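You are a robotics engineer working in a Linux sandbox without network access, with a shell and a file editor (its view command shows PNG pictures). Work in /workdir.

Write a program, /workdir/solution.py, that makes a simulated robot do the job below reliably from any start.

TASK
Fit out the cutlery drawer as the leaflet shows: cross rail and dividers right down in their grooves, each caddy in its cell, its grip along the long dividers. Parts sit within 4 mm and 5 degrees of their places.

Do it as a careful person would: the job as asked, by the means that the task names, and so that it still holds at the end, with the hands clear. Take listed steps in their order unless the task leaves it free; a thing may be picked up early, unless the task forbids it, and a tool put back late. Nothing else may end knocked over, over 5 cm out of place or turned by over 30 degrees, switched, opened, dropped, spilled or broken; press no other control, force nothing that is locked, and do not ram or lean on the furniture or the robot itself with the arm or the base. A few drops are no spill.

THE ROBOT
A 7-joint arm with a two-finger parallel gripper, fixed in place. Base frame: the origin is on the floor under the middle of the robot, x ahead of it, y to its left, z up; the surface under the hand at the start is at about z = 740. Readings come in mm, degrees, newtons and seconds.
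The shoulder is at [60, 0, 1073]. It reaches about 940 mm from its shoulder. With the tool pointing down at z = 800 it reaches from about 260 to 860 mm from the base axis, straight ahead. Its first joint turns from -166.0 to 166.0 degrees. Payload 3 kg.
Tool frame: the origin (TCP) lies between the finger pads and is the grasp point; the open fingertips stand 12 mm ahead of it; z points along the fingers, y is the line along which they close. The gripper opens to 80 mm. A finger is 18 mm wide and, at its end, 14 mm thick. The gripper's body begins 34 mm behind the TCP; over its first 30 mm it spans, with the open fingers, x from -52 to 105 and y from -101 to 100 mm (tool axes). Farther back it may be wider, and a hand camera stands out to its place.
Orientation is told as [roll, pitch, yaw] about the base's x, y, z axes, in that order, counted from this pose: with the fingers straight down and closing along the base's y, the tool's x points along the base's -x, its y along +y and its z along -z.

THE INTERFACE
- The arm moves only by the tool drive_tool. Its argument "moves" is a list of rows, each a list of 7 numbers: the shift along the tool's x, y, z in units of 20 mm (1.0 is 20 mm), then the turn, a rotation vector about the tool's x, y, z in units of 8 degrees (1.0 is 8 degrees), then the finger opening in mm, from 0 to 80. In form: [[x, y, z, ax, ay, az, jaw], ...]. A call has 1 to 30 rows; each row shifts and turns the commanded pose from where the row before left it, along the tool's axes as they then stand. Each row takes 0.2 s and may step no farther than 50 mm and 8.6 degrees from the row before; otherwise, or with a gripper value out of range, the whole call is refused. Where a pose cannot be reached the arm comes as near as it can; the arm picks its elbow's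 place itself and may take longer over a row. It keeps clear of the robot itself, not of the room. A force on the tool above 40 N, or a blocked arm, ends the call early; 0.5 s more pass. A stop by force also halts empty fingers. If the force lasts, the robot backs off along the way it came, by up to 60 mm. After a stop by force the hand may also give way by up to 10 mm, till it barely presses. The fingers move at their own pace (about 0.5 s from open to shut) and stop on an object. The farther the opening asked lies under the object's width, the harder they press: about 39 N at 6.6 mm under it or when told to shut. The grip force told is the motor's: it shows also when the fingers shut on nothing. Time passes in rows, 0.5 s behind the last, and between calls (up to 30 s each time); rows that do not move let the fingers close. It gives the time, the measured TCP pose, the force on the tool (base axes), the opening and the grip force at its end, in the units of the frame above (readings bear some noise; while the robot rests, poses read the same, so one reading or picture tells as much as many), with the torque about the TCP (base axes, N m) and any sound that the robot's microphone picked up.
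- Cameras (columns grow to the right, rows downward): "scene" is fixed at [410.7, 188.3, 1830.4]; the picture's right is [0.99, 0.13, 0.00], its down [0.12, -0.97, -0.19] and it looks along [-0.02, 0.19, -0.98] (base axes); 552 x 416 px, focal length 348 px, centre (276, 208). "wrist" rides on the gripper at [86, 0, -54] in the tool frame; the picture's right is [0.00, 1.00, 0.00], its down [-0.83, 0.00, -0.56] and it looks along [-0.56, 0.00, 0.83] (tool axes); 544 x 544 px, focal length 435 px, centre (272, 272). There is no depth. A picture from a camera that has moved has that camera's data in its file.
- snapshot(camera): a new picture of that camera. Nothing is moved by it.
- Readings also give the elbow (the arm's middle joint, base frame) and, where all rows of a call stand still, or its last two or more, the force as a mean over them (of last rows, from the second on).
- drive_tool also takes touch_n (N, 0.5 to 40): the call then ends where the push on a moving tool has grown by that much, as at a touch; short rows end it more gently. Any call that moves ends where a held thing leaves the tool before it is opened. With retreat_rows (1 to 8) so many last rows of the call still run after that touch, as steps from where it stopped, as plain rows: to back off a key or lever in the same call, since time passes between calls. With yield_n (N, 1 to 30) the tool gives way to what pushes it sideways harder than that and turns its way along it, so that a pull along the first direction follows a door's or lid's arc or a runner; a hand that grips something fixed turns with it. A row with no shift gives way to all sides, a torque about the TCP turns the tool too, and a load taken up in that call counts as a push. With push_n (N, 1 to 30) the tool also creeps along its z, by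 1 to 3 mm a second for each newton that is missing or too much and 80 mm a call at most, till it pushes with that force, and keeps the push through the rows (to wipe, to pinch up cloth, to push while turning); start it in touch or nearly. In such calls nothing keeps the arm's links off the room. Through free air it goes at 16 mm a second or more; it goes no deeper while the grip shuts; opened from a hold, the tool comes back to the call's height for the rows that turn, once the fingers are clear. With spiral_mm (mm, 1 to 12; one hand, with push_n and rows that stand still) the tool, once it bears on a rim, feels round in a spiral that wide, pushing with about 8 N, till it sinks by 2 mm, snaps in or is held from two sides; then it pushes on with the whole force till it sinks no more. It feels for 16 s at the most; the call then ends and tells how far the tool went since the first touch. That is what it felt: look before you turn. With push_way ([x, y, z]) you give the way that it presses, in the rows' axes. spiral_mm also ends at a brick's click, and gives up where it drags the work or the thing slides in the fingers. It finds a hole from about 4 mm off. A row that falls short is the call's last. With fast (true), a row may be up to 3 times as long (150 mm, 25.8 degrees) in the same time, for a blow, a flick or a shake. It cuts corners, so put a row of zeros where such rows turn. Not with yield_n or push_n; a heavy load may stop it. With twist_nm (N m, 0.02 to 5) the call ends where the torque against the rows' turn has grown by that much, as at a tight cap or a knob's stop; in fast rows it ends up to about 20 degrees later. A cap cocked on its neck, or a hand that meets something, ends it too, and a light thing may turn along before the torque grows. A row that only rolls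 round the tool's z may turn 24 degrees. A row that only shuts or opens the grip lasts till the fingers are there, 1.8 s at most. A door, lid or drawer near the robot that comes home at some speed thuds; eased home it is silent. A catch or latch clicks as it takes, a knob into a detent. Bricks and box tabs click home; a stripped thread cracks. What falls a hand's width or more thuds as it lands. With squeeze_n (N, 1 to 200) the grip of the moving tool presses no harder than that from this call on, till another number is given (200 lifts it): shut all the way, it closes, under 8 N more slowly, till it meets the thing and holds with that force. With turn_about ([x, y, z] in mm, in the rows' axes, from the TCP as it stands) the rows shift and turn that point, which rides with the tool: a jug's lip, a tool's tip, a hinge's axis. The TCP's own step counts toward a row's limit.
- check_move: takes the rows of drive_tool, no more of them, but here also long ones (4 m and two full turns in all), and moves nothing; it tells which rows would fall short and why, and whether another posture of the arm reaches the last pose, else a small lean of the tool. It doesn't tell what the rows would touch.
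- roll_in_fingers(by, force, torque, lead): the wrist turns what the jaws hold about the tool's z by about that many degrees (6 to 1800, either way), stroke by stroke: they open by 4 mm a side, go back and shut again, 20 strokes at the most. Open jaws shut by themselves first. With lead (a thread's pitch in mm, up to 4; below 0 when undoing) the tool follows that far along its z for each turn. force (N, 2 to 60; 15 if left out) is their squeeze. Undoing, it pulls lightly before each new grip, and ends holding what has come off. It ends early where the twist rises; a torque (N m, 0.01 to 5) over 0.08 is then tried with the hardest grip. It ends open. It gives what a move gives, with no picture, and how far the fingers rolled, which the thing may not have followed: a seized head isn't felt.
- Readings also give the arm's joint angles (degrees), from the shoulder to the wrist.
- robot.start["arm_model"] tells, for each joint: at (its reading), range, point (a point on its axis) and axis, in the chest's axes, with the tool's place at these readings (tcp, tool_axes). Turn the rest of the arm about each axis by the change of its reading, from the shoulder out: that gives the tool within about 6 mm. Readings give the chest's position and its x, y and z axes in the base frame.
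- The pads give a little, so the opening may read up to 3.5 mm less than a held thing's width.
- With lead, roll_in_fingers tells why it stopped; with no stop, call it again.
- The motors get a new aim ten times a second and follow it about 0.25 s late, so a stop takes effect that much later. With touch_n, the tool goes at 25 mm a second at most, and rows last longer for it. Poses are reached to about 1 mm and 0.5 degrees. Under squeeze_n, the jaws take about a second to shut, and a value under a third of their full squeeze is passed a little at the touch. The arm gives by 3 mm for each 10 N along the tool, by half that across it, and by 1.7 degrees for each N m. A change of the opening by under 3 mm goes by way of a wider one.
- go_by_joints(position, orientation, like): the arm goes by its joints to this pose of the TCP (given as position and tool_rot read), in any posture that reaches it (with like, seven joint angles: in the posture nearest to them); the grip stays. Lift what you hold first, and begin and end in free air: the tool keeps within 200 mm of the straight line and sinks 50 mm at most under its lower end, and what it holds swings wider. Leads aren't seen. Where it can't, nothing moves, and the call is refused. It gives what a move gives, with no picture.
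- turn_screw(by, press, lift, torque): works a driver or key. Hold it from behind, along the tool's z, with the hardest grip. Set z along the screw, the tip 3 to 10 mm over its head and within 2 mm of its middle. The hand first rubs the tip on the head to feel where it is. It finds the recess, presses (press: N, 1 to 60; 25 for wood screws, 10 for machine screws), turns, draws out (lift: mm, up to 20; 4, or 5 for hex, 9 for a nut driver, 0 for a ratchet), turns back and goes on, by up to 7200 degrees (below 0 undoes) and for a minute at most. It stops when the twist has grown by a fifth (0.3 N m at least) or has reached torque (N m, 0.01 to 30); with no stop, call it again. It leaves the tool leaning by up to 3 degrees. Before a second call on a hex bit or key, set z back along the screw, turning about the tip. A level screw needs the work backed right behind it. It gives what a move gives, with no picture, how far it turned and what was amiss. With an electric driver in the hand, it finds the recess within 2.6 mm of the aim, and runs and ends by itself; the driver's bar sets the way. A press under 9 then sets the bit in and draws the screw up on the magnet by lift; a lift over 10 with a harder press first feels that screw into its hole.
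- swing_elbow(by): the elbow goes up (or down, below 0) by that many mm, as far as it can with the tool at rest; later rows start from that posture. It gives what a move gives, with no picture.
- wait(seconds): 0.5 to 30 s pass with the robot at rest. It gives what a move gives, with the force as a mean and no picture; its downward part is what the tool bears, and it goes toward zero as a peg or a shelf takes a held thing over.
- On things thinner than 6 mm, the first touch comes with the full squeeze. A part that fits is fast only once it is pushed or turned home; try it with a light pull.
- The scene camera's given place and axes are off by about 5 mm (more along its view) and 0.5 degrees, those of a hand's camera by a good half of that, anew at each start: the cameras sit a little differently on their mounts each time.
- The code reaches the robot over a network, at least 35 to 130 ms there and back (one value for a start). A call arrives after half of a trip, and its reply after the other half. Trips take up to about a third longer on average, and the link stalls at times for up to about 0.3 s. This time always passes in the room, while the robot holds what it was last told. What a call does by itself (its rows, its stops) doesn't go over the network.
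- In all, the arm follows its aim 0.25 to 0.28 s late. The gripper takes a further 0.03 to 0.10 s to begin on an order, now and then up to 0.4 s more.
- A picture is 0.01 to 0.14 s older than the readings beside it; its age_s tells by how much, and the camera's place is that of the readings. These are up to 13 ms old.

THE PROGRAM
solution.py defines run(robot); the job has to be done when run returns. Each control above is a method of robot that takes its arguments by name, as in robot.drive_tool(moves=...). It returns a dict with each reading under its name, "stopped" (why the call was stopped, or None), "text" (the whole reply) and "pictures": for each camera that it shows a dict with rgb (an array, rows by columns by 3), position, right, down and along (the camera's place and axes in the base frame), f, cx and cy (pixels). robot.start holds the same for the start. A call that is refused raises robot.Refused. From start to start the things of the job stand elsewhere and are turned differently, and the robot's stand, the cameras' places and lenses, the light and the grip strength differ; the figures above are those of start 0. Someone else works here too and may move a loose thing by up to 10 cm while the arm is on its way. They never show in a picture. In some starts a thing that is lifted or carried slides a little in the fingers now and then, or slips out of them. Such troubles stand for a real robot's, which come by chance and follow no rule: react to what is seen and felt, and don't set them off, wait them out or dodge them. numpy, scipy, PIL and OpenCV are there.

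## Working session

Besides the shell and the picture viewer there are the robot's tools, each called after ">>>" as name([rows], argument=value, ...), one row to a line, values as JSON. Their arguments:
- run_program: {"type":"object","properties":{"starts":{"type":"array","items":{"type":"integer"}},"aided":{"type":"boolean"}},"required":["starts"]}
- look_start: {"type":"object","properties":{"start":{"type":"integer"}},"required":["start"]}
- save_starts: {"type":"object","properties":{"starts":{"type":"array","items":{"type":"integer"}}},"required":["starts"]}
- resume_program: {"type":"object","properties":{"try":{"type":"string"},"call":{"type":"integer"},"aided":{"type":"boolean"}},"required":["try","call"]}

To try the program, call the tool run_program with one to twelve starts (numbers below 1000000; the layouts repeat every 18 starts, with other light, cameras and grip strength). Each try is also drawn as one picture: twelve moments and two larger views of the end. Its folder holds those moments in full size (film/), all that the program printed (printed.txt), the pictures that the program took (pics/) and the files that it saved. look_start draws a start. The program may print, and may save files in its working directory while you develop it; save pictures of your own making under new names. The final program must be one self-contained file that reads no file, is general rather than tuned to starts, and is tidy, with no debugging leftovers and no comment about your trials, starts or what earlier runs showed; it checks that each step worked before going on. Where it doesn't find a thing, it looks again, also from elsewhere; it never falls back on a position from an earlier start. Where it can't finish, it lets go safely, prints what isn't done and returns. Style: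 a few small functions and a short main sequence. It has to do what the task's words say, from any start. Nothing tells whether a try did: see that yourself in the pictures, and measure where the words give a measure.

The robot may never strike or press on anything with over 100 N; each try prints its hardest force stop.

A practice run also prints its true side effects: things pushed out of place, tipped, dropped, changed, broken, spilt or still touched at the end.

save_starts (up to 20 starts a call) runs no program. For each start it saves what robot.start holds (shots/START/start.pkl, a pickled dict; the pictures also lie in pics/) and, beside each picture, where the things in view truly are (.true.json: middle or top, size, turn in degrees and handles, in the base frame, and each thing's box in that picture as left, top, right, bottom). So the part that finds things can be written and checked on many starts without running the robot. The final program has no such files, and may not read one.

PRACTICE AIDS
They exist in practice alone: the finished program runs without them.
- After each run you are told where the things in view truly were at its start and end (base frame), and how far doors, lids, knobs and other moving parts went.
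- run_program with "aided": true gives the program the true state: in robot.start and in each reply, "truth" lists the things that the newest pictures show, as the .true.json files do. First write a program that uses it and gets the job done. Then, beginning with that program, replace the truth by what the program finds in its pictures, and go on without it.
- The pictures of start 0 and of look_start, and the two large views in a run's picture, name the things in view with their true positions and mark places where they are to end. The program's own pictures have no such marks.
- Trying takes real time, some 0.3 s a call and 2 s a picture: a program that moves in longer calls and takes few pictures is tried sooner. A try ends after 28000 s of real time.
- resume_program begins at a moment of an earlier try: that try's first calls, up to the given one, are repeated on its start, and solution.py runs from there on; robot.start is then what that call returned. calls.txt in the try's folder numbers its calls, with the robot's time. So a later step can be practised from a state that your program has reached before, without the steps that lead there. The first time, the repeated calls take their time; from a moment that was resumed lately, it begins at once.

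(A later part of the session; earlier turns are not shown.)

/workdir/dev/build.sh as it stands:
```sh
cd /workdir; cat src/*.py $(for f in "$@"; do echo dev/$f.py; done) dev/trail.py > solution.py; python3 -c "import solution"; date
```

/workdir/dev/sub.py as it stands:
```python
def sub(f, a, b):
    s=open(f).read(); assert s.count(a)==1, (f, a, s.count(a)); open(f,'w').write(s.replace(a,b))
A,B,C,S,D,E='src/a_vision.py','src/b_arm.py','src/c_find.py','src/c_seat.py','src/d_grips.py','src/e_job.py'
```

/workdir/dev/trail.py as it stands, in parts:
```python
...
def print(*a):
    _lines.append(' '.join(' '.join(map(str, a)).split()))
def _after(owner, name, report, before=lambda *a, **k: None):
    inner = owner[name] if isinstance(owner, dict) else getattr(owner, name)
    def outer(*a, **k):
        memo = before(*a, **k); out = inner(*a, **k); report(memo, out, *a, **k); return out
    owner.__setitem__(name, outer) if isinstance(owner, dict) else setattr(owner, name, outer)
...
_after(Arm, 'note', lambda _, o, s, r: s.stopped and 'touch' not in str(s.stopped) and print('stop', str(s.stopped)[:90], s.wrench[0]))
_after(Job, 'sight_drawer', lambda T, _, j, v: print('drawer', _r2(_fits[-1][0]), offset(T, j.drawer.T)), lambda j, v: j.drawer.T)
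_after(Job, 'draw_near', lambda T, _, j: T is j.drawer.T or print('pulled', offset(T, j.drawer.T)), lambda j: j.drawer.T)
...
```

>>> run_program(starts=[75,76,77,78,79,80,81,82,83,84,85,86])

```text
start 75: the program ran to its end; ended at 780 s after 512 calls; force stops 0; side effects: none; picture: runs/045_start75/film.png
truly, at the start (base frame, mm): cutlery drawer box middle [389.0, 428.0, 782.0], turned -43.0 degrees; notched cross rail middle [195.0, 564.0, 774.0], turned 45.0 degrees; long divider middle [89.0, 671.0, 774.0], turned 45.0 degrees; long divider middle [124.0, 636.0, 774.0], turned 45.0 degrees; long divider middle [160.0, 600.0, 774.0], turned 45.0 degrees; short divider middle [488.0, 141.0, 774.0], turned 45.0 degrees; short divider middle [544.0, 85.0, 774.0], turned 45.0 degrees; green caddy middle [528.0, 212.0, 775.0], turned 123.0 degrees; white caddy middle [651.0, 102.0, 775.0], turned 126.0 degrees; white caddy middle [614.0, 355.0, 775.0], turned 14.0 degrees; green caddy middle [769.0, 245.0, 772.0], turned -152.0 degrees; cutlery drawer parts board middle [142.0, 618.0, 752.0], turned -45.0 degrees
truly, at the end (base frame, mm): cutlery drawer box middle [390.0, 428.0, 782.0], turned -43.0 degrees; notched cross rail middle [453.0, 497.0, 773.0], turned 137.0 degrees; long divider middle [455.0, 402.0, 773.0], turned 47.0 degrees; long divider middle [359.0, 492.0, 773.0], turned 47.0 degrees; long divider middle [407.0, 447.0, 773.0], turned 47.0 degrees; short divider middle [356.0, 440.0, 773.0], turned 137.0 degrees; short divider middle [403.0, 395.0, 773.0], turned 137.0 degrees; green caddy middle [405.0, 589.0, 774.0], turned 137.0 degrees; white caddy middle [502.0, 500.0, 774.0], turned 137.0 degrees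; white caddy middle [454.0, 545.0, 774.0], turned -43.0 degrees; green caddy middle [549.0, 454.0, 774.0], turned 137.0 degrees; cutlery drawer parts board middle [142.0, 618.0, 752.0], turned -45.0 degrees; cutlery drawer leaflet middle [631.0, 681.0, 873.0], turned -42.0 degrees; cutlery drawer parts board middle [590.0, 187.0, 752.0], turned -45.0 degrees
truly, parts that move: brown spares box left lid wing turns from 90 (shut) to 0 (open) degrees: 0 at the start, 0 to 0 on the way, 0 at the end; brown spares box tuck flap turns from 90 (shut) to 0 (open) degrees: -0 at the start, -0 to -0 on the way, -0 at the end; brown spares box lid turns from 90 (shut) to 0 (open) degrees: -0 at the start, -0 to -0 on the way, -0 at the end

start 76: the program ran to its end; ended at 1362 s after 753 calls; force stops 0; side effects: none; picture: runs/045_start76/film.png
truly, at the start (base frame, mm): cutlery drawer box middle [299.0, 410.0, 782.0], turned -44.0 degrees; notched cross rail middle [109.0, 551.0, 774.0], turned 44.0 degrees; long divider middle [4.0, 658.0, 774.0], turned 44.0 degrees; long divider middle [39.0, 622.0, 774.0], turned 44.0 degrees; long divider middle [74.0, 586.0, 774.0], turned 44.0 degrees; short divider middle [425.0, 121.0, 774.0], turned 46.0 degrees; short divider middle [483.0, 66.0, 774.0], turned 46.0 degrees; green caddy middle [511.0, 206.0, 775.0], turned 135.0 degrees; white caddy middle [654.0, 91.0, 772.0], turned 36.0 degrees; white caddy middle [497.0, 294.0, 775.0], turned -50.0 degrees; green caddy middle [653.0, 213.0, 775.0], turned 62.0 degrees; cutlery drawer parts board middle [56.0, 604.0, 752.0], turned -46.0 degrees
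truly, at the end (base frame, mm): cutlery drawer box middle [300.0, 411.0, 782.0], turned -44.0 degrees; notched cross rail middle [364.0, 478.0, 773.0], turned -44.0 degrees; long divider middle [217.0, 310.0, 850.0], turned 136.0 degrees; long divider middle [270.0, 475.0, 773.0], turned 46.0 degrees; long divider middle [317.0, 429.0, 773.0], turned 46.0 degrees; short divider middle [425.0, 121.0, 774.0], turned 46.0 degrees; short divider middle [483.0, 66.0, 774.0], turned 46.0 degrees; green caddy middle [511.0, 206.0, 775.0], turned 135.0 degrees; white caddy middle [654.0, 91.0, 772.0], turned 36.0 degrees; white caddy middle [497.0, 294.0, 775.0], turned -50.0 degrees; green caddy middle [653.0, 213.0, 775.0], turned 62.0 degrees; cutlery drawer parts board middle [527.0, 169.0, 752.0], turned -44.0 degrees; cutlery drawer parts board middle [55.0, 606.0, 752.0], turned -46.0 degrees
Not done, because the long divider can't be set down. Still to be put in: long divider, short divider, short divider, caddy, caddy, caddy, caddy.

start 77: the program ran to its end; ended at 860 s after 555 calls; force stops 0; side effects: none; picture: runs/045_start77/film.png
truly, at the start (base frame, mm): cutlery drawer box middle [382.0, 490.0, 782.0], turned -42.0 degrees; notched cross rail middle [200.0, 644.0, 774.0], turned 44.0 degrees; long divider middle [95.0, 751.0, 774.0], turned 44.0 degrees; long divider middle [130.0, 715.0, 774.0], turned 44.0 degrees; long divider middle [165.0, 680.0, 774.0], turned 44.0 degrees; short divider middle [488.0, 212.0, 774.0], turned 45.0 degrees; short divider middle [544.0, 156.0, 774.0], turned 45.0 degrees; green caddy middle [549.0, 328.0, 775.0], turned -146.0 degrees; white caddy middle [653.0, 195.0, 775.0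], turned -73.0 degrees; white caddy middle [656.0, 450.0, 771.0], turned -90.0 degrees; green caddy middle [744.0, 290.0, 775.0], turned 93.0 degrees; cutlery drawer parts board middle [147.0, 698.0, 752.0], turned -46.0 degrees
truly, at the end (base frame, mm): cutlery drawer box middle [382.0, 490.0, 782.0], turned -42.0 degrees; notched cross rail middle [444.0, 560.0, 773.0], turned 138.0 degrees; long divider middle [448.0, 465.0, 773.0], turned 48.0 degrees; long divider middle [350.0, 553.0, 773.0], turned 48.0 degrees; long divider middle [399.0, 510.0, 773.0], turned 48.0 degrees; short divider middle [347.0, 502.0, 773.0], turned 139.0 degrees; short divider middle [397.0, 457.0, 773.0], turned 138.0 degrees; green caddy middle [393.0, 652.0, 774.0], turned 138.0 degrees; white caddy middle [492.0, 565.0, 774.0], turned -42.0 degrees; white caddy middle [443.0, 610.0, 774.0], turned -41.0 degrees; green caddy middle [541.0, 521.0, 774.0], turned 139.0 degrees; cutlery drawer leaflet middle [652.0, 668.0, 873.0], turned -45.0 degrees; cutlery drawer parts board middle [147.0, 697.0, 752.0], turned -46.0 degrees; cutlery drawer parts board middle [590.0, 258.0, 752.0], turned -45.0 degrees
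truly, parts that move: brown spares box left lid wing turns from 90 (shut) to 0 (open) degrees: 0 at the start, 0 to 0 on the way, 0 at the end; brown spares box tuck flap turns from 90 (shut) to 0 (open) degrees: -0 at the start, -0 to -0 on the way, -0 at the end; brown spares box left back ear turns from 90 (shut) to 0 (open) degrees: 0 at the start, 0 to 0 on the way, 0 at the end

start 78: the program ran to its end; ended at 844 s after 533 calls; force stops 1, the hardest at 40 N; side effects: none; picture: runs/045_start78/film.png
truly, at the start (base frame, mm): cutlery drawer box middle [260.0, 443.0, 782.0], turned -44.0 degrees; notched cross rail middle [136.0, 651.0, 774.0], turned 49.0 degrees; long divider middle [23.0, 750.0, 774.0], turned 49.0 degrees; long divider middle [61.0, 717.0, 774.0], turned 49.0 degrees; long divider middle [98.0, 684.0, 774.0], turned 49.0 degrees; short divider middle [405.0, 125.0, 774.0], turned 52.0 degrees; short divider middle [468.0, 76.0, 774.0], turned 52.0 degrees; green caddy middle [478.0, 188.0, 775.0], turned 91.0 degrees; white caddy middle [600.0, 236.0, 775.0], turned -65.0 degrees; white caddy middle [497.0, 348.0, 775.0], turned -161.0 degrees; green caddy middle [645.0, 337.0, 766.0], turned -100.0 degrees; cutlery drawer parts board middle [501.0, 183.0, 752.0], turned -38.0 degrees
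truly, at the end (base frame, mm): cutlery drawer box middle [261.0, 444.0, 782.0], turned -44.0 degrees; notched cross rail middle [325.0, 511.0, 773.0], turned 136.0 degrees; long divider middle [325.0, 415.0, 773.0], turned 46.0 degrees; long divider middle [231.0, 508.0, 773.0], turned 46.0 degrees; long divider middle [279.0, 462.0, 773.0], turned 46.0 degrees; short divider middle [227.0, 457.0, 773.0], turned 136.0 degrees; short divider middle [273.0, 410.0, 773.0], turned 135.0 degrees; green caddy middle [279.0, 605.0, 774.0], turned 136.0 degrees; white caddy middle [375.0, 513.0, 774.0], turned -44.0 degrees; white caddy middle [328.0, 559.0, 774.0], turned 136.0 degrees; green caddy middle [422.0, 467.0, 774.0], turned -45.0 degrees; cutlery drawer parts board middle [79.0, 701.0, 752.0], turned -41.0 degrees; cutlery drawer leaflet middle [464.0, 749.0, 873.0], turned -51.0 degrees; cutlery drawer parts board middle [501.0, 183.0, 752.0], turned -38.0 degrees
truly, parts that move: brown spares box tuck flap turns from 90 (shut) to 0 (open) degrees: -0 at the start, -0 to -0 on the way, -0 at the end; brown spares box left lid wing turns from 90 (shut) to 0 (open) degrees: 0 at the start, 0 to 0 on the way, 0 at the end

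start 79: the program ran to its end; ended at 899 s after 551 calls; force stops 0; side effects: none; picture: runs/045_start79/film.png
truly, at the start (base frame, mm): cutlery drawer box middle [436.0, 625.0, 782.0], turned -45.0 degrees; notched cross rail middle [240.0, 758.0, 774.0], turned 52.0 degrees; long divider middle [122.0, 851.0, 774.0], turned 52.0 degrees; long divider middle [162.0, 820.0, 774.0], turned 52.0 degrees; long divider middle [201.0, 789.0, 774.0], turned 52.0 degrees; short divider middle [510.0, 311.0, 774.0], turned 43.0 degrees; short divider middle [564.0, 252.0, 774.0], turned 43.0 degrees; green caddy middle [587.0, 370.0, 775.0], turned 112.0 degrees; white caddy middle [659.0, 281.0, 775.0], turned -132.0 degrees; white caddy middle [622.0, 511.0, 775.0], turned 146.0 degrees; green caddy middle [716.0, 338.0, 775.0], turned 120.0 degrees
truly, at the end (base frame, mm): cutlery drawer box middle [409.0, 593.0, 782.0], turned -46.0 degrees; notched cross rail middle [475.0, 657.0, 773.0], turned 134.0 degrees; long divider middle [472.0, 563.0, 773.0], turned 44.0 degrees; long divider middle [381.0, 658.0, 773.0], turned 44.0 degrees; long divider middle [427.0, 610.0, 773.0], turned 44.0 degrees; short divider middle [375.0, 606.0, 773.0], turned 134.0 degrees; short divider middle [421.0, 559.0, 773.0], turned 134.0 degrees; green caddy middle [432.0, 753.0, 774.0], turned -46.0 degrees; white caddy middle [523.0, 657.0, 774.0], turned 134.0 degrees; white caddy middle [479.0, 706.0, 774.0], turned 134.0 degrees; green caddy middle [569.0, 610.0, 774.0], turned -46.0 degrees; cutlery drawer parts board middle [182.0, 803.0, 752.0], turned -38.0 degrees; cutlery drawer parts board middle [614.0, 353.0, 752.0], turned -47.0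 degrees; cutlery drawer leaflet middle [624.0, 906.0, 873.0], turned -45.0 degrees
truly, parts that move: brown spares box left lid wing turns from 90 (shut) to 0 (open) degrees: 0 at the start, 0 to 0 on the way, 0 at the end

start 80: the program ran to its end; ended at 895 s after 554 calls; force stops 0; side effects: none; picture: runs/045_start80/film.png
truly, at the start (base frame, mm): cutlery drawer box middle [378.0, 419.0, 782.0], turned -44.0 degrees; notched cross rail middle [225.0, 597.0, 774.0], turned 44.0 degrees; long divider middle [120.0, 705.0, 774.0], turned 44.0 degrees; long divider middle [155.0, 669.0, 774.0], turned 44.0 degrees; long divider middle [190.0, 633.0, 774.0], turned 44.0 degrees; short divider middle [488.0, 141.0, 774.0], turned 45.0 degrees; short divider middle [544.0, 85.0, 774.0], turned 45.0 degrees; green caddy middle [477.0, 204.0, 775.0], turned 151.0 degrees; white caddy middle [636.0, 108.0, 775.0], turned -111.0 degrees; white caddy middle [643.0, 328.0, 775.0], turned 11.0 degrees; green caddy middle [726.0, 182.0, 775.0], turned 158.0 degrees; cutlery drawer parts board middle [590.0, 187.0, 752.0], turned -45.0 degrees; cutlery drawer leaflet middle [623.0, 620.0, 873.0], turned -46.0 degrees
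truly, at the end (base frame, mm): cutlery drawer box middle [379.0, 420.0, 782.0], turned -44.0 degrees; notched cross rail middle [444.0, 486.0, 773.0], turned 136.0 degrees; long divider middle [443.0, 391.0, 773.0], turned 46.0 degrees; long divider middle [350.0, 484.0, 773.0], turned 46.0 degrees; long divider middle [397.0, 438.0, 773.0], turned 46.0 degrees; short divider middle [346.0, 433.0, 773.0], turned 136.0 degrees; short divider middle [392.0, 386.0, 773.0], turned 135.0 degrees; green caddy middle [539.0, 442.0, 774.0], turned 136.0 degrees; white caddy middle [492.0, 489.0, 774.0], turned -44.0 degrees; white caddy middle [445.0, 534.0, 774.0], turned -44.0 degrees; green caddy middle [398.0, 580.0, 774.0], turned 136.0 degrees; cutlery drawer leaflet middle [623.0, 620.0, 873.0], turned -46.0 degrees; cutlery drawer parts board middle [172.0, 651.0, 752.0], turned -46.0 degrees; cutlery drawer parts board middle [590.0, 188.0, 752.0], turned -45.0 degrees
truly, parts that move: brown spares box left lid wing turns from 90 (shut) to 0 (open) degrees: 0 at the start, 0 to 0 on the way, 0 at the end; brown spares box tuck flap turns from 90 (shut) to 0 (open) degrees: -0 at the start, -0 to -0 on the way, -0 at the end

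start 81: the program ran to its end; ended at 797 s after 513 calls; force stops 0; side effects: none; picture: runs/045_start81/film.png
truly, at the start (base frame, mm): cutlery drawer box middle [271.0, 514.0, 782.0], turned -40.0 degrees; notched cross rail middle [106.0, 682.0, 774.0], turned 46.0 degrees; long divider middle [-2.0, 786.0, 774.0], turned 46.0 degrees; long divider middle [34.0, 751.0, 774.0], turned 46.0 degrees; long divider middle [70.0, 716.0, 774.0], turned 46.0 degrees; short divider middle [420.0, 216.0, 774.0], turned 51.0 degrees; short divider middle [483.0, 166.0, 774.0], turned 51.0 degrees; green caddy middle [447.0, 319.0, 775.0], turned -119.0 degrees; white caddy middle [595.0, 171.0, 775.0], turned -75.0 degrees; white caddy middle [539.0, 378.0, 775.0], turned -39.0 degrees; green caddy middle [687.0, 300.0, 775.0], turned 162.0 degrees; cutlery drawer parts board middle [518.0, 273.0, 752.0], turned -39.0 degrees
truly, at the end (base frame, mm): cutlery drawer box middle [271.0, 515.0, 782.0], turned -40.0 degrees; notched cross rail middle [331.0, 587.0, 773.0], turned 140.0 degrees; long divider middle [338.0, 493.0, 773.0], turned 50.0 degrees; long divider middle [236.0, 576.0, 773.0], turned 50.0 degrees; long divider middle [287.0, 535.0, 773.0], turned 51.0 degrees; short divider middle [236.0, 524.0, 773.0], turned 141.0 degrees; short divider middle [287.0, 483.0, 773.0], turned 140.0 degrees; green caddy middle [276.0, 677.0, 774.0], turned -40.0 degrees; white caddy middle [379.0, 593.0, 774.0], turned -39.0 degrees; white caddy middle [327.0, 634.0, 774.0], turned -39.0 degrees; green caddy middle [429.0, 552.0, 774.0], turned 140.0 degrees; cutlery drawer parts board middle [52.0, 734.0, 752.0], turned -44.0 degrees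; cutlery drawer leaflet middle [487.0, 805.0, 873.0], turned -37.0 degrees; cutlery drawer parts board middle [518.0, 273.0, 752.0], turned -39.0 degrees
truly, parts that move: brown spares box left lid wing turns from 90 (shut) to 0 (open) degrees: 0 at the start, 0 to 0 on the way, 0 at the end; brown spares box tuck flap turns from 90 (shut) to 0 (open) degrees: -0 at the start, -0 to -0 on the way, -0 at the end; brown spares box left back ear turns from 90 (shut) to 0 (open) degrees: 0 at the start, 0 to 0 on the way, 0 at the end; brown spares box lid turns from 90 (shut) to 0 (open) degrees: -0 at the start, -0 to -0 on the way, -0 at the end

start 82: the program ran to its end; ended at 1908 s after 1122 calls; force stops 1, the hardest at 50 N; side effects: none; picture: runs/045_start82/film.png
truly, at the start (base frame, mm): cutlery drawer box middle [347.0, 510.0, 782.0], turned 139.0 degrees; notched cross rail middle [184.0, 700.0, 774.0], turned 48.0 degrees; long divider middle [73.0, 801.0, 774.0], turned 48.0 degrees; long divider middle [110.0, 767.0, 774.0], turned 48.0 degrees; long divider middle [147.0, 733.0, 774.0], turned 48.0 degrees; short divider middle [452.0, 248.0, 774.0], turned 45.0 degrees; short divider middle [509.0, 191.0, 774.0], turned 45.0 degrees; green caddy middle [520.0, 329.0, 775.0], turned -45.0 degrees; white caddy middle [585.0, 152.0, 775.0], turned -83.0 degrees; white caddy middle [587.0, 396.0, 775.0], turned -45.0 degrees; green caddy middle [677.0, 297.0, 775.0], turned -90.0 degrees; cutlery drawer parts board middle [129.0, 750.0, 752.0], turned -42.0 degrees
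truly, at the end (base frame, mm): cutlery drawer box middle [347.0, 510.0, 782.0], turned 139.0 degrees; notched cross rail middle [287.0, 439.0, 773.0], turned 139.0 degrees; long divider middle [281.0, 534.0, 773.0], turned -131.0 degrees; long divider middle [381.0, 448.0, 773.0], turned -131.0 degrees; long divider middle [331.0, 491.0, 773.0], turned -131.0 degrees; short divider middle [382.0, 500.0, 773.0], turned 140.0 degrees; short divider middle [333.0, 543.0, 773.0], turned 139.0 degrees; green caddy middle [338.0, 348.0, 774.0], turned 139.0 degrees; white caddy middle [238.0, 433.0, 774.0], turned 140.0 degrees; white caddy middle [288.0, 391.0, 774.0], turned 139.0 degrees; green caddy middle [188.0, 476.0, 774.0], turned 140.0 degrees; cutlery drawer parts board middle [556.0, 293.0, 752.0], turned -45.0 degrees; cutlery drawer parts board middle [129.0, 750.0, 752.0], turned -42.0 degrees; cutlery drawer leaflet middle [560.0, 747.0, 873.0], turned -42.0 degrees

start 83: the program ran to its end; ended at 829 s after 532 calls; force stops 0; side effects: none; picture: runs/045_start83/film.png
truly, at the start (base frame, mm): cutlery drawer box middle [360.0, 540.0, 782.0], turned -43.0 degrees; notched cross rail middle [198.0, 710.0, 774.0], turned 43.0 degrees; long divider middle [95.0, 819.0, 774.0], turned 43.0 degrees; long divider middle [129.0, 783.0, 774.0], turned 43.0 degrees; long divider middle [163.0, 746.0, 774.0], turned 43.0 degrees; short divider middle [460.0, 227.0, 774.0], turned 51.0 degrees; short divider middle [522.0, 177.0, 774.0], turned 51.0 degrees; green caddy middle [482.0, 317.0, 775.0], turned -14.0 degrees; white caddy middle [568.0, 235.0, 775.0], turned -130.0 degrees; white caddy middle [552.0, 433.0, 775.0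], turned -82.0 degrees; green caddy middle [679.0, 356.0, 775.0], turned 168.0 degrees; cutlery drawer parts board middle [146.0, 764.0, 752.0], turned -47.0 degrees
truly, at the end (base frame, mm): cutlery drawer box middle [361.0, 540.0, 782.0], turned -43.0 degrees; notched cross rail middle [424.0, 608.0, 773.0], turned 137.0 degrees; long divider middle [426.0, 513.0, 773.0], turned 47.0 degrees; long divider middle [329.0, 604.0, 773.0], turned 47.0 degrees; long divider middle [378.0, 559.0, 773.0], turned 47.0 degrees; short divider middle [326.0, 553.0, 773.0], turned 137.0 degrees; short divider middle [375.0, 507.0, 773.0], turned 136.0 degrees; green caddy middle [375.0, 701.0, 774.0], turned -43.0 degrees; white caddy middle [472.0, 612.0, 774.0], turned -43.0 degrees; white caddy middle [425.0, 656.0, 774.0], turned -43.0 degrees; green caddy middle [521.0, 567.0, 774.0], turned 137.0 degrees; cutlery drawer parts board middle [146.0, 764.0, 752.0], turned -47.0 degrees; cutlery drawer leaflet middle [647.0, 749.0, 873.0], turned -56.0 degrees; cutlery drawer parts board middle [556.0, 284.0, 752.0], turned -39.0 degrees
truly, parts that move: brown spares box left lid wing turns from 90 (shut) to 0 (open) degrees: 0 at the start, 0 to 0 on the way, 0 at the end; brown spares box tuck flap turns from 90 (shut) to 0 (open) degrees: -0 at the start, -0 to -0 on the way, -0 at the end

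start 84: the program ran to its end; ended at 835 s after 536 calls; force stops 1, the hardest at 40 N; side effects: none; picture: runs/045_start84/film.png
truly, at the start (base frame, mm): cutlery drawer box middle [388.0, 425.0, 782.0], turned -46.0 degrees; notched cross rail middle [210.0, 564.0, 774.0], turned 46.0 degrees; long divider middle [103.0, 669.0, 774.0], turned 46.0 degrees; long divider middle [138.0, 634.0, 774.0], turned 46.0 degrees; long divider middle [174.0, 599.0, 774.0], turned 46.0 degrees; short divider middle [478.0, 138.0, 774.0], turned 45.0 degrees; short divider middle [534.0, 82.0, 774.0], turned 45.0 degrees; green caddy middle [541.0, 200.0, 775.0], turned -7.0 degrees; white caddy middle [610.0, 123.0, 775.0], turned -158.0 degrees; white caddy middle [651.0, 357.0, 771.0], turned 61.0 degrees; green caddy middle [752.0, 235.0, 774.0], turned 161.0 degrees; cutlery drawer parts board middle [156.0, 617.0, 752.0], turned -44.0 degrees
truly, at the end (base frame, mm): cutlery drawer box middle [388.0, 425.0, 782.0], turned -46.0 degrees; notched cross rail middle [456.0, 490.0, 773.0], turned 134.0 degrees; long divider middle [452.0, 394.0, 773.0], turned 44.0 degrees; long divider middle [361.0, 491.0, 773.0], turned 44.0 degrees; long divider middle [406.0, 443.0, 773.0], turned 44.0 degrees; short divider middle [355.0, 439.0, 773.0], turned 134.0 degrees; short divider middle [401.0, 391.0, 773.0], turned 134.0 degrees; green caddy middle [412.0, 586.0, 774.0], turned -46.0 degrees; white caddy middle [505.0, 490.0, 774.0], turned 133.0 degrees; white caddy middle [458.0, 538.0, 774.0], turned 134.0 degrees; green caddy middle [549.0, 442.0, 774.0], turned 134.0 degrees; cutlery drawer parts board middle [156.0, 617.0,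 752.0], turned -44.0 degrees; cutlery drawer leaflet middle [647.0, 628.0, 873.0], turned -45.0 degrees; cutlery drawer parts board middle [581.0, 184.0, 752.0], turned -45.0 degrees
truly, parts that move: brown spares box left lid wing turns from 90 (shut) to 0 (open) degrees: 0 at the start, 0 to 0 on the way, 0 at the end; brown spares box tuck flap turns from 90 (shut) to 0 (open) degrees: -0 at the start, -0 to -0 on the way, -0 at the end; brown spares box lid turns from 90 (shut) to 0 (open) degrees: -0 at the start, -0 to -0 on the way, -0 at the end

start 85: the program ran to its end; ended at 789 s after 515 calls; force stops 0; side effects: none; picture: runs/045_start85/film.png
truly, at the start (base frame, mm): cutlery drawer box middle [283.0, 453.0, 782.0], turned -45.0 degrees; notched cross rail middle [133.0, 607.0, 774.0], turned 45.0 degrees; long divider middle [27.0, 713.0, 774.0], turned 45.0 degrees; long divider middle [62.0, 678.0, 774.0], turned 45.0 degrees; long divider middle [97.0, 643.0, 774.0], turned 45.0 degrees; short divider middle [375.0, 168.0, 774.0], turned 39.0 degrees; short divider middle [425.0, 106.0, 774.0], turned 39.0 degrees; green caddy middle [447.0, 254.0, 775.0], turned -66.0 degrees; white caddy middle [512.0, 186.0, 775.0], turned 141.0 degrees; white caddy middle [509.0, 358.0, 775.0], turned -15.0 degrees; green caddy middle [676.0, 420.0, 766.0], turned 151.0 degrees; cutlery drawer parts board middle [482.0, 203.0, 752.0], turned -51.0 degrees; cutlery drawer parts board middle [80.0, 660.0, 752.0], turned -45.0 degrees
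truly, at the end (base frame, mm): cutlery drawer box middle [283.0, 453.0, 782.0], turned -45.0 degrees; notched cross rail middle [348.0, 519.0, 773.0], turned 135.0 degrees; long divider middle [347.0, 425.0, 773.0], turned 45.0 degrees; long divider middle [254.0, 518.0, 773.0], turned 45.0 degrees; long divider middle [300.0, 471.0, 773.0], turned 45.0 degrees; short divider middle [249.0, 466.0, 773.0], turned 135.0 degrees; short divider middle [296.0, 420.0, 773.0], turned 135.0 degrees; green caddy middle [304.0, 614.0, 774.0], turned -45.0 degrees; white caddy middle [396.0, 521.0, 774.0], turned 135.0 degrees; white caddy middle [351.0, 568.0, 774.0], turned -45.0 degrees; green caddy middle [444.0, 474.0, 774.0], turned 136.0 degrees; cutlery drawer parts board middle [80.0, 660.0, 752.0], turned -45.0 degrees; cutlery drawer parts board middle [482.0, 203.0, 752.0], turned -51.0 degrees; cutlery drawer leaflet middle [547.0, 710.0, 873.0], turned -43.0 degrees
truly, parts that move: brown spares box tuck flap turns from 90 (shut) to 0 (open) degrees: -0 at the start, -0 to -0 on the way, -0 at the end; brown spares box left lid wing turns from 90 (shut) to 0 (open) degrees: 0 at the start, 0 to 0 on the way, 0 at the end

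start 86: the program ran to its end; ended at 989 s after 629 calls; force stops 0; side effects: none; picture: runs/045_start86/film.png
truly, at the start (base frame, mm): cutlery drawer box middle [463.0, 495.0, 782.0], turned -46.0 degrees; notched cross rail middle [309.0, 678.0, 774.0], turned 50.0 degrees; long divider middle [195.0, 776.0, 774.0], turned 50.0 degrees; long divider middle [233.0, 743.0, 774.0], turned 50.0 degrees; long divider middle [271.0, 711.0, 774.0], turned 50.0 degrees; short divider middle [541.0, 206.0, 774.0], turned 42.0 degrees; short divider middle [594.0, 146.0, 774.0], turned 42.0 degrees; green caddy middle [578.0, 293.0, 775.0], turned -93.0 degrees; white caddy middle [724.0, 129.0, 773.0], turned 180.0 degrees; white caddy middle [653.0, 378.0, 775.0], turned -107.0 degrees; green caddy middle [840.0, 401.0, 766.0], turned 48.0 degrees; cutlery drawer parts board middle [646.0, 245.0, 752.0], turned -48.0 degrees
truly, at the end (base frame, mm): cutlery drawer box middle [463.0, 495.0, 782.0], turned -46.0 degrees; notched cross rail middle [530.0, 560.0, 773.0], turned 134.0 degrees; long divider middle [527.0, 465.0, 773.0], turned 44.0 degrees; long divider middle [435.0, 560.0, 773.0], turned 44.0 degrees; long divider middle [480.0, 513.0, 773.0], turned 44.0 degrees; short divider middle [429.0, 508.0, 773.0], turned 134.0 degrees; short divider middle [475.0, 460.0, 773.0], turned 135.0 degrees; green caddy middle [486.0, 656.0, 774.0], turned -46.0 degrees; white caddy middle [578.0, 561.0, 774.0], turned -45.0 degrees; white caddy middle [531.0, 609.0, 774.0], turned -46.0 degrees; green caddy middle [623.0, 513.0, 774.0], turned -46.0 degrees; cutlery drawer parts board middle [252.0, 727.0, 752.0], turned -40.0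 degrees; cutlery drawer leaflet middle [736.0, 687.0, 873.0], turned -33.0 degrees; cutlery drawer parts board middle [647.0, 245.0, 752.0], turned -48.0 degrees
truly, parts that move: brown spares box left lid wing turns from 90 (shut) to 0 (open) degrees: 0 at the start, 0 to 0 on the way, 0 at the end; brown spares box tuck flap turns from 90 (shut) to 0 (open) degrees: -0 at the start, -0 to -0 on the way, -0 at the end; brown spares box lid turns from 90 (shut) to 0 (open) degrees: -0 at the start, -0 to -0 on the way, -0 at the end
```

View /workdir/runs/045_start76/film.png

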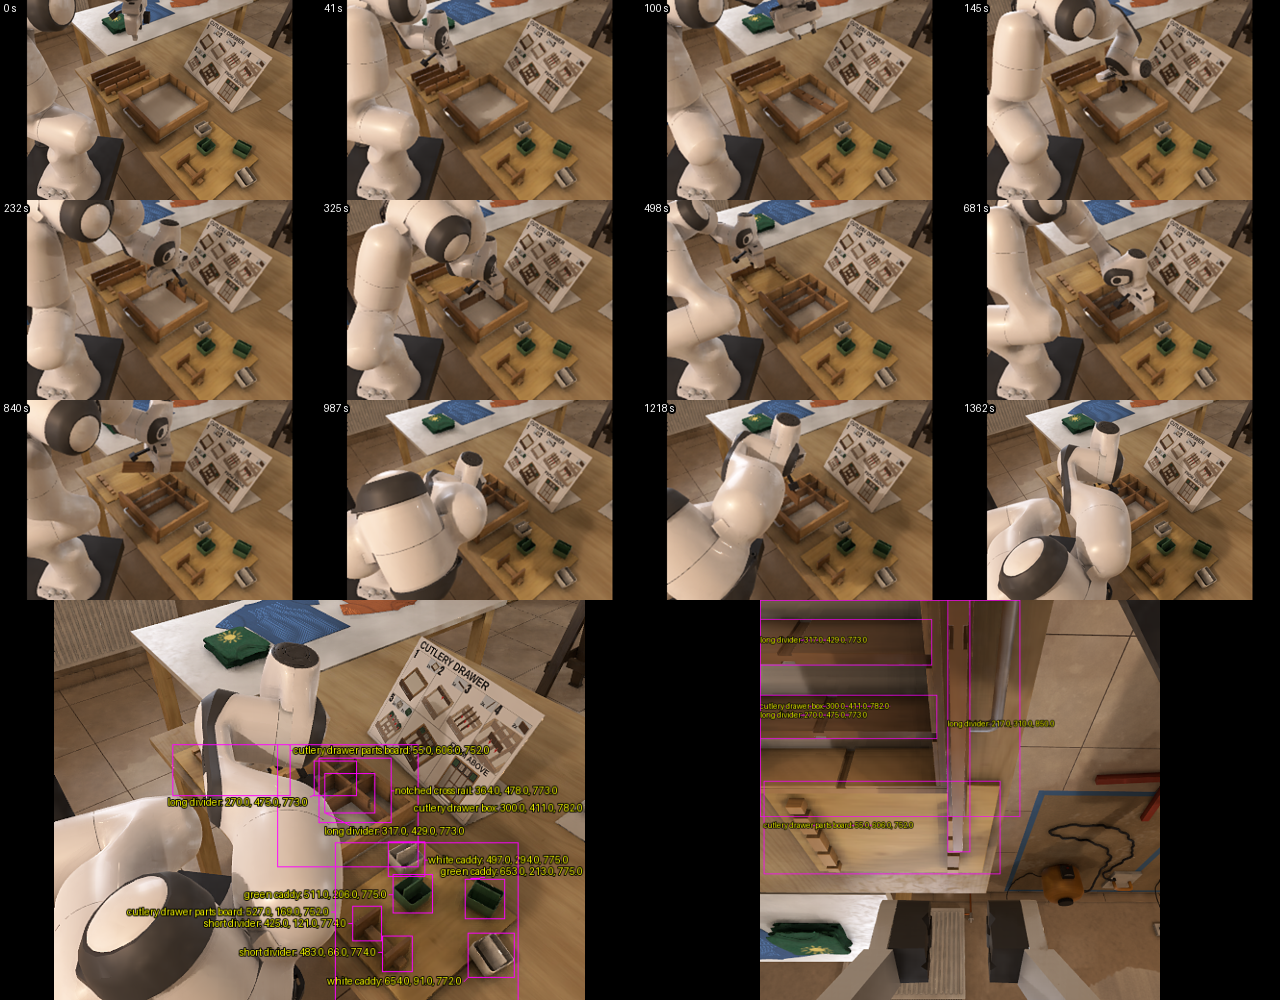

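```bash
cd /workdir; ls runs/045_start76 runs/045_start76/pics | head -30; ls runs/045_start76/pics | wc -l; ls runs/045_start82/pics | wc -l; awk '{printf "%s", ($4=="snapshot"? " S" $1 " " : $4=="drive_tool" ? "." : $4=="check_move" ? "c" : "[" $4 "]")}' runs/045_start76/calls.txt; echo; echo;  awk '{printf "%s", ($4=="snapshot"? " S" $1 " " : $4=="drive_tool" ? "." : $4=="check_move" ? "c" : "[" $4 "]")}' runs/045_start82/calls.txt
```

```text
runs/045_start76:
calls.txt
film
film.png
pics
printed.txt
solution.py

runs/045_start76/pics:
000_scene.json
000_scene.png
000_wrist.json
000_wrist.png
001_scene.json
001_scene.png
003_wrist.json
003_wrist.png
006_wrist.json
006_wrist.png
008_wrist.json
008_wrist.png
011_wrist.json
011_wrist.png
013_wrist.json
013_wrist.png
016_wrist.json
016_wrist.png
018_wrist.json
018_wrist.png
021_wrist.json
280
444
 S1 . S3 . S5 . S7 . S9 . S11 . S13 . S15 . S17 .. S20 ..... S26 .. S29 .... S34 . S36 . S38 . S40 . S42 . S44 . S46 . S48 cccc.......... S63 ................... S83 . S85 . S87 cc....................... S113 ....... S121 .. S124 . S126 ................................. S160 . S162 . S164 . S166 . S168 .. S171 ...... S178 .. S181 . S183 ............................................. S229 . S231 .. S234 ...... S241 .. S244 . S246 ........................................... S290 . S292 .. S295 ..... S301 ..... S307 . S309 . S311 . S313 . S315 .. S318 ...... S325 .. S328 . S330 ............................................................................................................................. S456 ....... S464 . S466 . S468 ...... S475 . S477 . S479 ..... S485 . S487 . S489 ....... S497 . S499 . S501 ..... S507 . S509 . S511 ..... S517 . S519 . S521 ...... S528 . S530 . S532 ..... S538 . S540 . S542 ...... S549 . S551 . S553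 ....... S561 . S563 . S565 ....... S573 . S575 . S577 ..... S583 . S585 . S587 ..... S593 . S595 . S597 ...... S604 . S606 . S608 ..... S614 . S616 . S618 ...... S625 . S627 . S629 ....... S637 . S639 . S641 ...... S648 . S650 . S652 ...... S659 . S661 . S663 ...... S670 . S672 . S674 .... S679 . S681 . S683 ..... S689 . S691 . S693 ....... S701 . S703 . S705 ..... S711 . S713 . S715 ..... S721 . S723 . S725 ..... S731 . S733 . S735 ...... S742 . S744 . S746 .......

 S1 . S3 . S5 . S7 . S9 . S11 . S13 . S15 . S17 .. S20 ....... S28 .. S31 . S33 ................................ S66 . S68 .. S71 ...... S78 ..... S84 . S86 . S88 . S90 . S92 . S94 . S96 . S98 cc.............. S115 . S117 . S119 ccccccccccccccccccccccccccc...... S153 ....... S161 . S163 . S165 . S167 . S169 . S171 . S173 . S175 cc............... S193 . S195 . S197 cccccccccccccccccccccccccccc...... S232 ................... S252 . S254 . S256 .... S261 . S263 . S265 . S267 . S269 . S271 . S273 . S275 ccccccccccccccccccccccccccccccccccc...... S317 ................ S334 . S336 . S338 . S340 . S342 . S344 . S346 . S348 . S350 . S352 . S354 ccccccccccccccccc......................... S397 ...... S404 .. S407 . S409 ..................................................... S463 . S465 . S467 . S469 . S471 .. S474 .... S479 .. S482 . S484 ......................................... S526 . S528 .. S531 ..... S537 .. S540 . S542 ........................................... S586 . S588 . S590 . S592 . S594 .. S597 ...... S604 ..... S610 . S612 . S614 . S616 . S618 .. S621 ..... S627 .. S630 . S632 .............................. S663 . S665 .. S668 .... S673 .. S676 . S678 ........................... S706 . S708 . S710 . S712 . S714 .. S717 ..... S723 .. S726 . S728 ......................... S754 . S756 .. S759 ....... S767 .....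 S773 . S775 . S777 . S779 . S781 .. S784 ....... S792 .. S795 . S797 ......................... S823 . S825 .. S828 ...... S835 .. S838 . S840 ........................... S868 . S870 . S872 . S874 . S876 ccc......................... S905 . S907 . S909 . S911 . S913 . S915 . S917 . S919 . S921 . S923 . S925 . S927 . S929 . S931 . S933 . S935 . S937 . S939 . S941 . S943 . S945 . S947 . S949 . S951 . S953 . S955 . S957 . S959 . S961 . S963 . S965 . S967 . S969 . S971 . S973 . S975 . S977 . S979 . S981 . S983 . S985 . S987 . S989 . S991 . S993 . S995 . S997 . S999 . S1001 . S1003 . S1005 . S1007 . S1009 . S1011 . S1013 . S1015 . S1017 . S1019 . S1021 . S1023 . S1025 . S1027 . S1029 . S1031 . S1033 . S1035 . S1037 . S1039 . S1041 . S1043 . S1045 . S1047 . S1049 . S1051 . S1053 . S1055 cc....................... S1081 ....... S1089 .. S1092 . S1094 ......................... S1120 . S1122 
```

```bash
cd /workdir; python3 - <<'EOF'
exec(open('dev/sub.py').read())
sub('dev/trail.py',"""_after(Job, 'sight_drawer'""","""_after(Arm, 'note', lambda _, o, s, r: (setattr(s, 'last', r), print('@', np.array(r['position']), np.array(r['tool_rot']), 'J', np.array(r['joint angles']).astype(int), 'E', np.array(r['elbow']).astype(int), s.wrench[0])))
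_after(Job, 'sight_drawer'""")
EOF
sh dev/build.sh
```

```text
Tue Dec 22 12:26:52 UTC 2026
```

>>> run_program(starts=[76,82], aided=true)

```text
start 76: the program ran to its end; ended at 799 s after 520 calls; force stops 0; side effects: none; picture: runs/046_start76/film.png
truly, at the start (base frame, mm): cutlery drawer box middle [299.0, 410.0, 782.0], turned -44.0 degrees; notched cross rail middle [109.0, 551.0, 774.0], turned 44.0 degrees; long divider middle [4.0, 658.0, 774.0], turned 44.0 degrees; long divider middle [39.0, 622.0, 774.0], turned 44.0 degrees; long divider middle [74.0, 586.0, 774.0], turned 44.0 degrees; short divider middle [425.0, 121.0, 774.0], turned 46.0 degrees; short divider middle [483.0, 66.0, 774.0], turned 46.0 degrees; green caddy middle [511.0, 206.0, 775.0], turned 135.0 degrees; white caddy middle [654.0, 91.0, 772.0], turned 36.0 degrees; white caddy middle [497.0, 294.0, 775.0], turned -50.0 degrees; green caddy middle [653.0, 213.0, 775.0], turned 62.0 degrees; cutlery drawer parts board middle [56.0, 604.0, 752.0], turned -46.0 degrees
truly, at the end (base frame, mm): cutlery drawer box middle [299.0, 411.0, 782.0], turned -44.0 degrees; notched cross rail middle [364.0, 478.0, 773.0], turned 136.0 degrees; long divider middle [363.0, 383.0, 773.0], turned 46.0 degrees; long divider middle [269.0, 475.0, 773.0], turned 46.0 degrees; long divider middle [316.0, 429.0, 773.0], turned 46.0 degrees; short divider middle [265.0, 423.0, 773.0], turned 136.0 degrees; short divider middle [312.0, 377.0, 773.0], turned 136.0 degrees; green caddy middle [316.0, 572.0, 774.0], turned 136.0 degrees; white caddy middle [411.0, 481.0, 774.0], turned 136.0 degrees; white caddy middle [363.0, 526.0, 774.0], turned -44.0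 degrees; green caddy middle [459.0, 435.0, 774.0], turned 136.0 degrees; cutlery drawer parts board middle [57.0, 603.0, 752.0], turned -46.0 degrees; cutlery drawer leaflet middle [586.0, 658.0, 873.0], turned -53.0 degrees; cutlery drawer parts board middle [527.0, 169.0, 752.0], turned -44.0 degrees
truly, parts that move: brown spares box tuck flap turns from 90 (shut) to 0 (open) degrees: -0 at the start, -0 to -0 on the way, -0 at the end
10 seated; []

start 82: the program ran to its end; ended at 886 s after 541 calls; force stops 0; side effects: none; picture: runs/046_start82/film.png
truly, at the start (base frame, mm): cutlery drawer box middle [347.0, 510.0, 782.0], turned 139.0 degrees; notched cross rail middle [184.0, 700.0, 774.0], turned 48.0 degrees; long divider middle [73.0, 801.0, 774.0], turned 48.0 degrees; long divider middle [110.0, 767.0, 774.0], turned 48.0 degrees; long divider middle [147.0, 733.0, 774.0], turned 48.0 degrees; short divider middle [452.0, 248.0, 774.0], turned 45.0 degrees; short divider middle [509.0, 191.0, 774.0], turned 45.0 degrees; green caddy middle [520.0, 329.0, 775.0], turned -45.0 degrees; white caddy middle [585.0, 152.0, 775.0], turned -83.0 degrees; white caddy middle [587.0, 396.0, 775.0], turned -45.0 degrees; green caddy middle [677.0, 297.0, 775.0], turned -90.0 degrees; cutlery drawer parts board middle [129.0, 750.0, 752.0], turned -42.0 degrees
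truly, at the end (base frame, mm): cutlery drawer box middle [347.0, 510.0, 782.0], turned 139.0 degrees; notched cross rail middle [286.0, 439.0, 773.0], turned 139.0 degrees; long divider middle [280.0, 534.0, 773.0], turned -131.0 degrees; long divider middle [381.0, 448.0, 773.0], turned -131.0 degrees; long divider middle [331.0, 490.0, 773.0], turned -131.0 degrees; short divider middle [382.0, 499.0, 773.0], turned 139.0 degrees; short divider middle [332.0, 542.0, 773.0], turned 139.0 degrees; green caddy middle [338.0, 348.0, 774.0], turned 139.0 degrees; white caddy middle [289.0, 391.0, 774.0], turned 139.0 degrees; white caddy middle [237.0, 434.0, 774.0], turned 139.0 degrees; green caddy middle [188.0, 476.0, 774.0], turned 139.0 degrees; cutlery drawer parts board middle [554.0, 294.0, 752.0], turned -45.0 degrees; cutlery drawer parts board middle [129.0, 750.0, 752.0], turned -42.0 degrees; cutlery drawer leaflet middle [560.0, 747.0, 873.0], turned -42.0 degrees
10 seated; []
```

```bash
cd /workdir; ls runs/045_start76/film; ls runs/045_start76/pics | grep png | tr '\n' ' ' | cut -c1-1500; sed -n '316,334p;452,490p' runs/045_start76/calls.txt | tr '\n' ';'; grep '^@' runs/046_start76/log.txt | awk 'NR%40==0'
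```

```text
00_0s.png
01_41s.png
02_100s.png
03_145s.png
04_232s.png
05_325s.png
06_498s.png
07_681s.png
08_840s.png
09_987s.png
10_1218s.png
11_1362s.png
000_scene.png 000_wrist.png 001_scene.png 003_wrist.png 006_wrist.png 008_wrist.png 011_wrist.png 013_wrist.png 016_wrist.png 018_wrist.png 021_wrist.png 025_wrist.png 032_wrist.png 036_wrist.png 042_wrist.png 045_wrist.png 047_wrist.png 050_wrist.png 052_wrist.png 055_wrist.png 057_wrist.png 060_wrist.png 078_wrist.png 103_wrist.png 106_wrist.png 108_wrist.png 138_wrist.png 147_wrist.png 151_wrist.png 153_wrist.png 190_wrist.png 193_wrist.png 195_wrist.png 197_wrist.png 199_wrist.png 203_wrist.png 210_wrist.png 213_wrist.png 215_wrist.png 265_wrist.png 267_wrist.png 271_wrist.png 278_wrist.png 281_wrist.png 283_wrist.png 330_wrist.png 332_wrist.png 335_wrist.png 342_wrist.png 348_wrist.png 350_wrist.png 352_wrist.png 354_wrist.png 357_wrist.png 360_wrist.png 367_wrist.png 371_wrist.png 373_wrist.png 504_wrist.png 513_wrist.png 515_wrist.png 517_wrist.png 524_wrist.png 526_wrist.png 529_wrist.png 535_wrist.png 537_wrist.png 539_wrist.png 547_wrist.png 549_wrist.png 552_wrist.png 558_wrist.png 560_wrist.png 562_wrist.png 568_wrist.png 570_wrist.png 572_wrist.png 580_wrist.png 582_wrist.png 584_wrist.png 590_wrist.png 592_wrist.png 594_wrist.png 602_wrist.png 604_wrist.png 606_wrist.png 614_wrist.png 616_wrist.png 618_wrist.png 627_wrist.png 629_wrist.png 631_wrist.png 637_wrist.png 639_wrist.png 641_wrist.png 647_wrist.png 649_wrist.png 651_wrist.png 659_wrist.png 661_wrist.png 663_wrist.png 669_wrist.png 671_wrist.png 673_wrist.png 681_wrist.png 683_wrist.png 685_wrist.png 69
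316 537.8 s drive_tool;317 538.9 s drive_tool;318 539.0 s snapshot;319 540.3 s drive_tool;320 541.6 s drive_tool;321 542.8 s drive_tool;322 544.0 s drive_tool;323 545.9 s drive_tool;324 547.3 s drive_tool;325 547.4 s snapshot;326 549.2 s drive_tool;327 552.3 s drive_tool;328 552.4 s snapshot;329 553.8 s drive_tool;330 553.9 s snapshot;331 555.1 s drive_tool;332 556.8 s drive_tool;333 558.4 s drive_tool;334 560.0 s drive_tool;452 745.2 s drive_tool;453 746.8 s drive_tool;454 748.4 s drive_tool;455 750.6 s drive_tool;456 750.6 s snapshot;457 755.1 s drive_tool;458 756.9 s drive_tool;459 758.0 s drive_tool;460 759.2 s drive_tool;461 760.4 s drive_tool;462 766.0 s drive_tool;463 768.1 s drive_tool;464 768.2 s snapshot;465 771.4 s drive_tool;466 771.4 s snapshot;467 774.5 s drive_tool;468 774.6 s snapshot;469 778.5 s drive_tool;470 780.2 s drive_tool;471 781.4 s drive_tool;472 782.6 s drive_tool;473 788.1 s drive_tool;474 790.3 s drive_tool;475 790.4 s snapshot;476 793.0 s drive_tool;477 793.2 s snapshot;478 796.3 s drive_tool;479 796.3 s snapshot;480 800.4 s drive_tool;481 802.0 s drive_tool;482 803.1 s drive_tool;483 808.7 s drive_tool;484 810.9 s drive_tool;485 810.9 s snapshot;486 813.6 s drive_tool;487 813.6 s snapshot;488 816.7 s drive_tool;489 816.7 s snapshot;490 821.0 s drive_tool;@ [376.6 464.6 827.4] [ 0.1 -0.1 135.8] J [ 55 25 0 124 0 30 -80] E [ 178 172 1325] [-0.1 0.2 -0.6]
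@ [315.1 428. 827. ] [ 0.1 -1.2 46.3] J [ 55 17 3 138 -3 22 15] E [ 154 145 1347] [ 0.1 0.1 -0.7]
@ [268.7 476. 863.9] [ 0.1 -0.1 46.3] J [ 49 15 16 133 -8 31 25] E [ 149 137 1355] [-0.2 0.3 -1.1]
@ [268.5 473.2 774.4] [ 0.1 -0.2 46. ] J [ 53 28 11 132 -15 20 31] E [ 181 189 1314] [-0.1 0.5 0.9]
@ [363.2 382. 799.3] [-0.1 0. 46. ] J [ 35 21 14 138 -15 21 16] E [ 207 127 1337] [ 0. -0.4 -0.3]
@ [265.2 421.9 829.7] [ 0. 1.3 135.8] J [ 33 16 28 142 -21 25 -55] E [ 173 120 1354] [ 0.1 0.1 -0.4]
@ [309.8 377.5 822.8] [ 0.1 -0.1 135.9] J [ 29 15 24 145 -16 21 -67] E [ 177 102 1357] [ 0.2 -0.2 0. ]
@ [361.9 523.7 833.3] [ 0. -0.1 45.8] J [ 32 33 28 114 -25 37 30] E [ 236 156 1294] [-0. 0.2 -0.2]
@ [315.8 570.9 822.2] [ 0. 0. 46.1] J [ 34 39 32 108 -31 41 39] E [ 241 183 1274] [ 0.2 0.2 -0.5]
@ [459.9 437. 795.8] [-0.1 -5.5 45.9] J [ 9 39 35 118 -46 30 32] E [ 301 91 1273] [-0. -0.1 -0.5]
@ [411. 480.5 785.1] [-0.1 0.5 46.1] J [-90 -42 144 113 39 37 -17] E [ 113 263 1260] [0.1 0. 2.4]
```

```bash
cd /workdir; python3 - <<'EOF'
from PIL import Image
fs=['film/06_498s.png','film/07_681s.png','pics/367_wrist.png','pics/373_wrist.png','pics/504_wrist.png','pics/524_wrist.png']
ims=[Image.open('runs/045_start76/'+f).convert('RGB') for f in fs]
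ims=[i.resize((int(i.width*400/i.height),400)) for i in ims]
o=Image.new('RGB',(1600,800)); x=0
for i in ims[:2]: o.paste(i,(x,0)); x+=i.width
x=0
for i in ims[2:]: o.paste(i,(x,400)); x+=i.width
o.save('/tmp/m.png')
EOF
```

```text
(no output)
```

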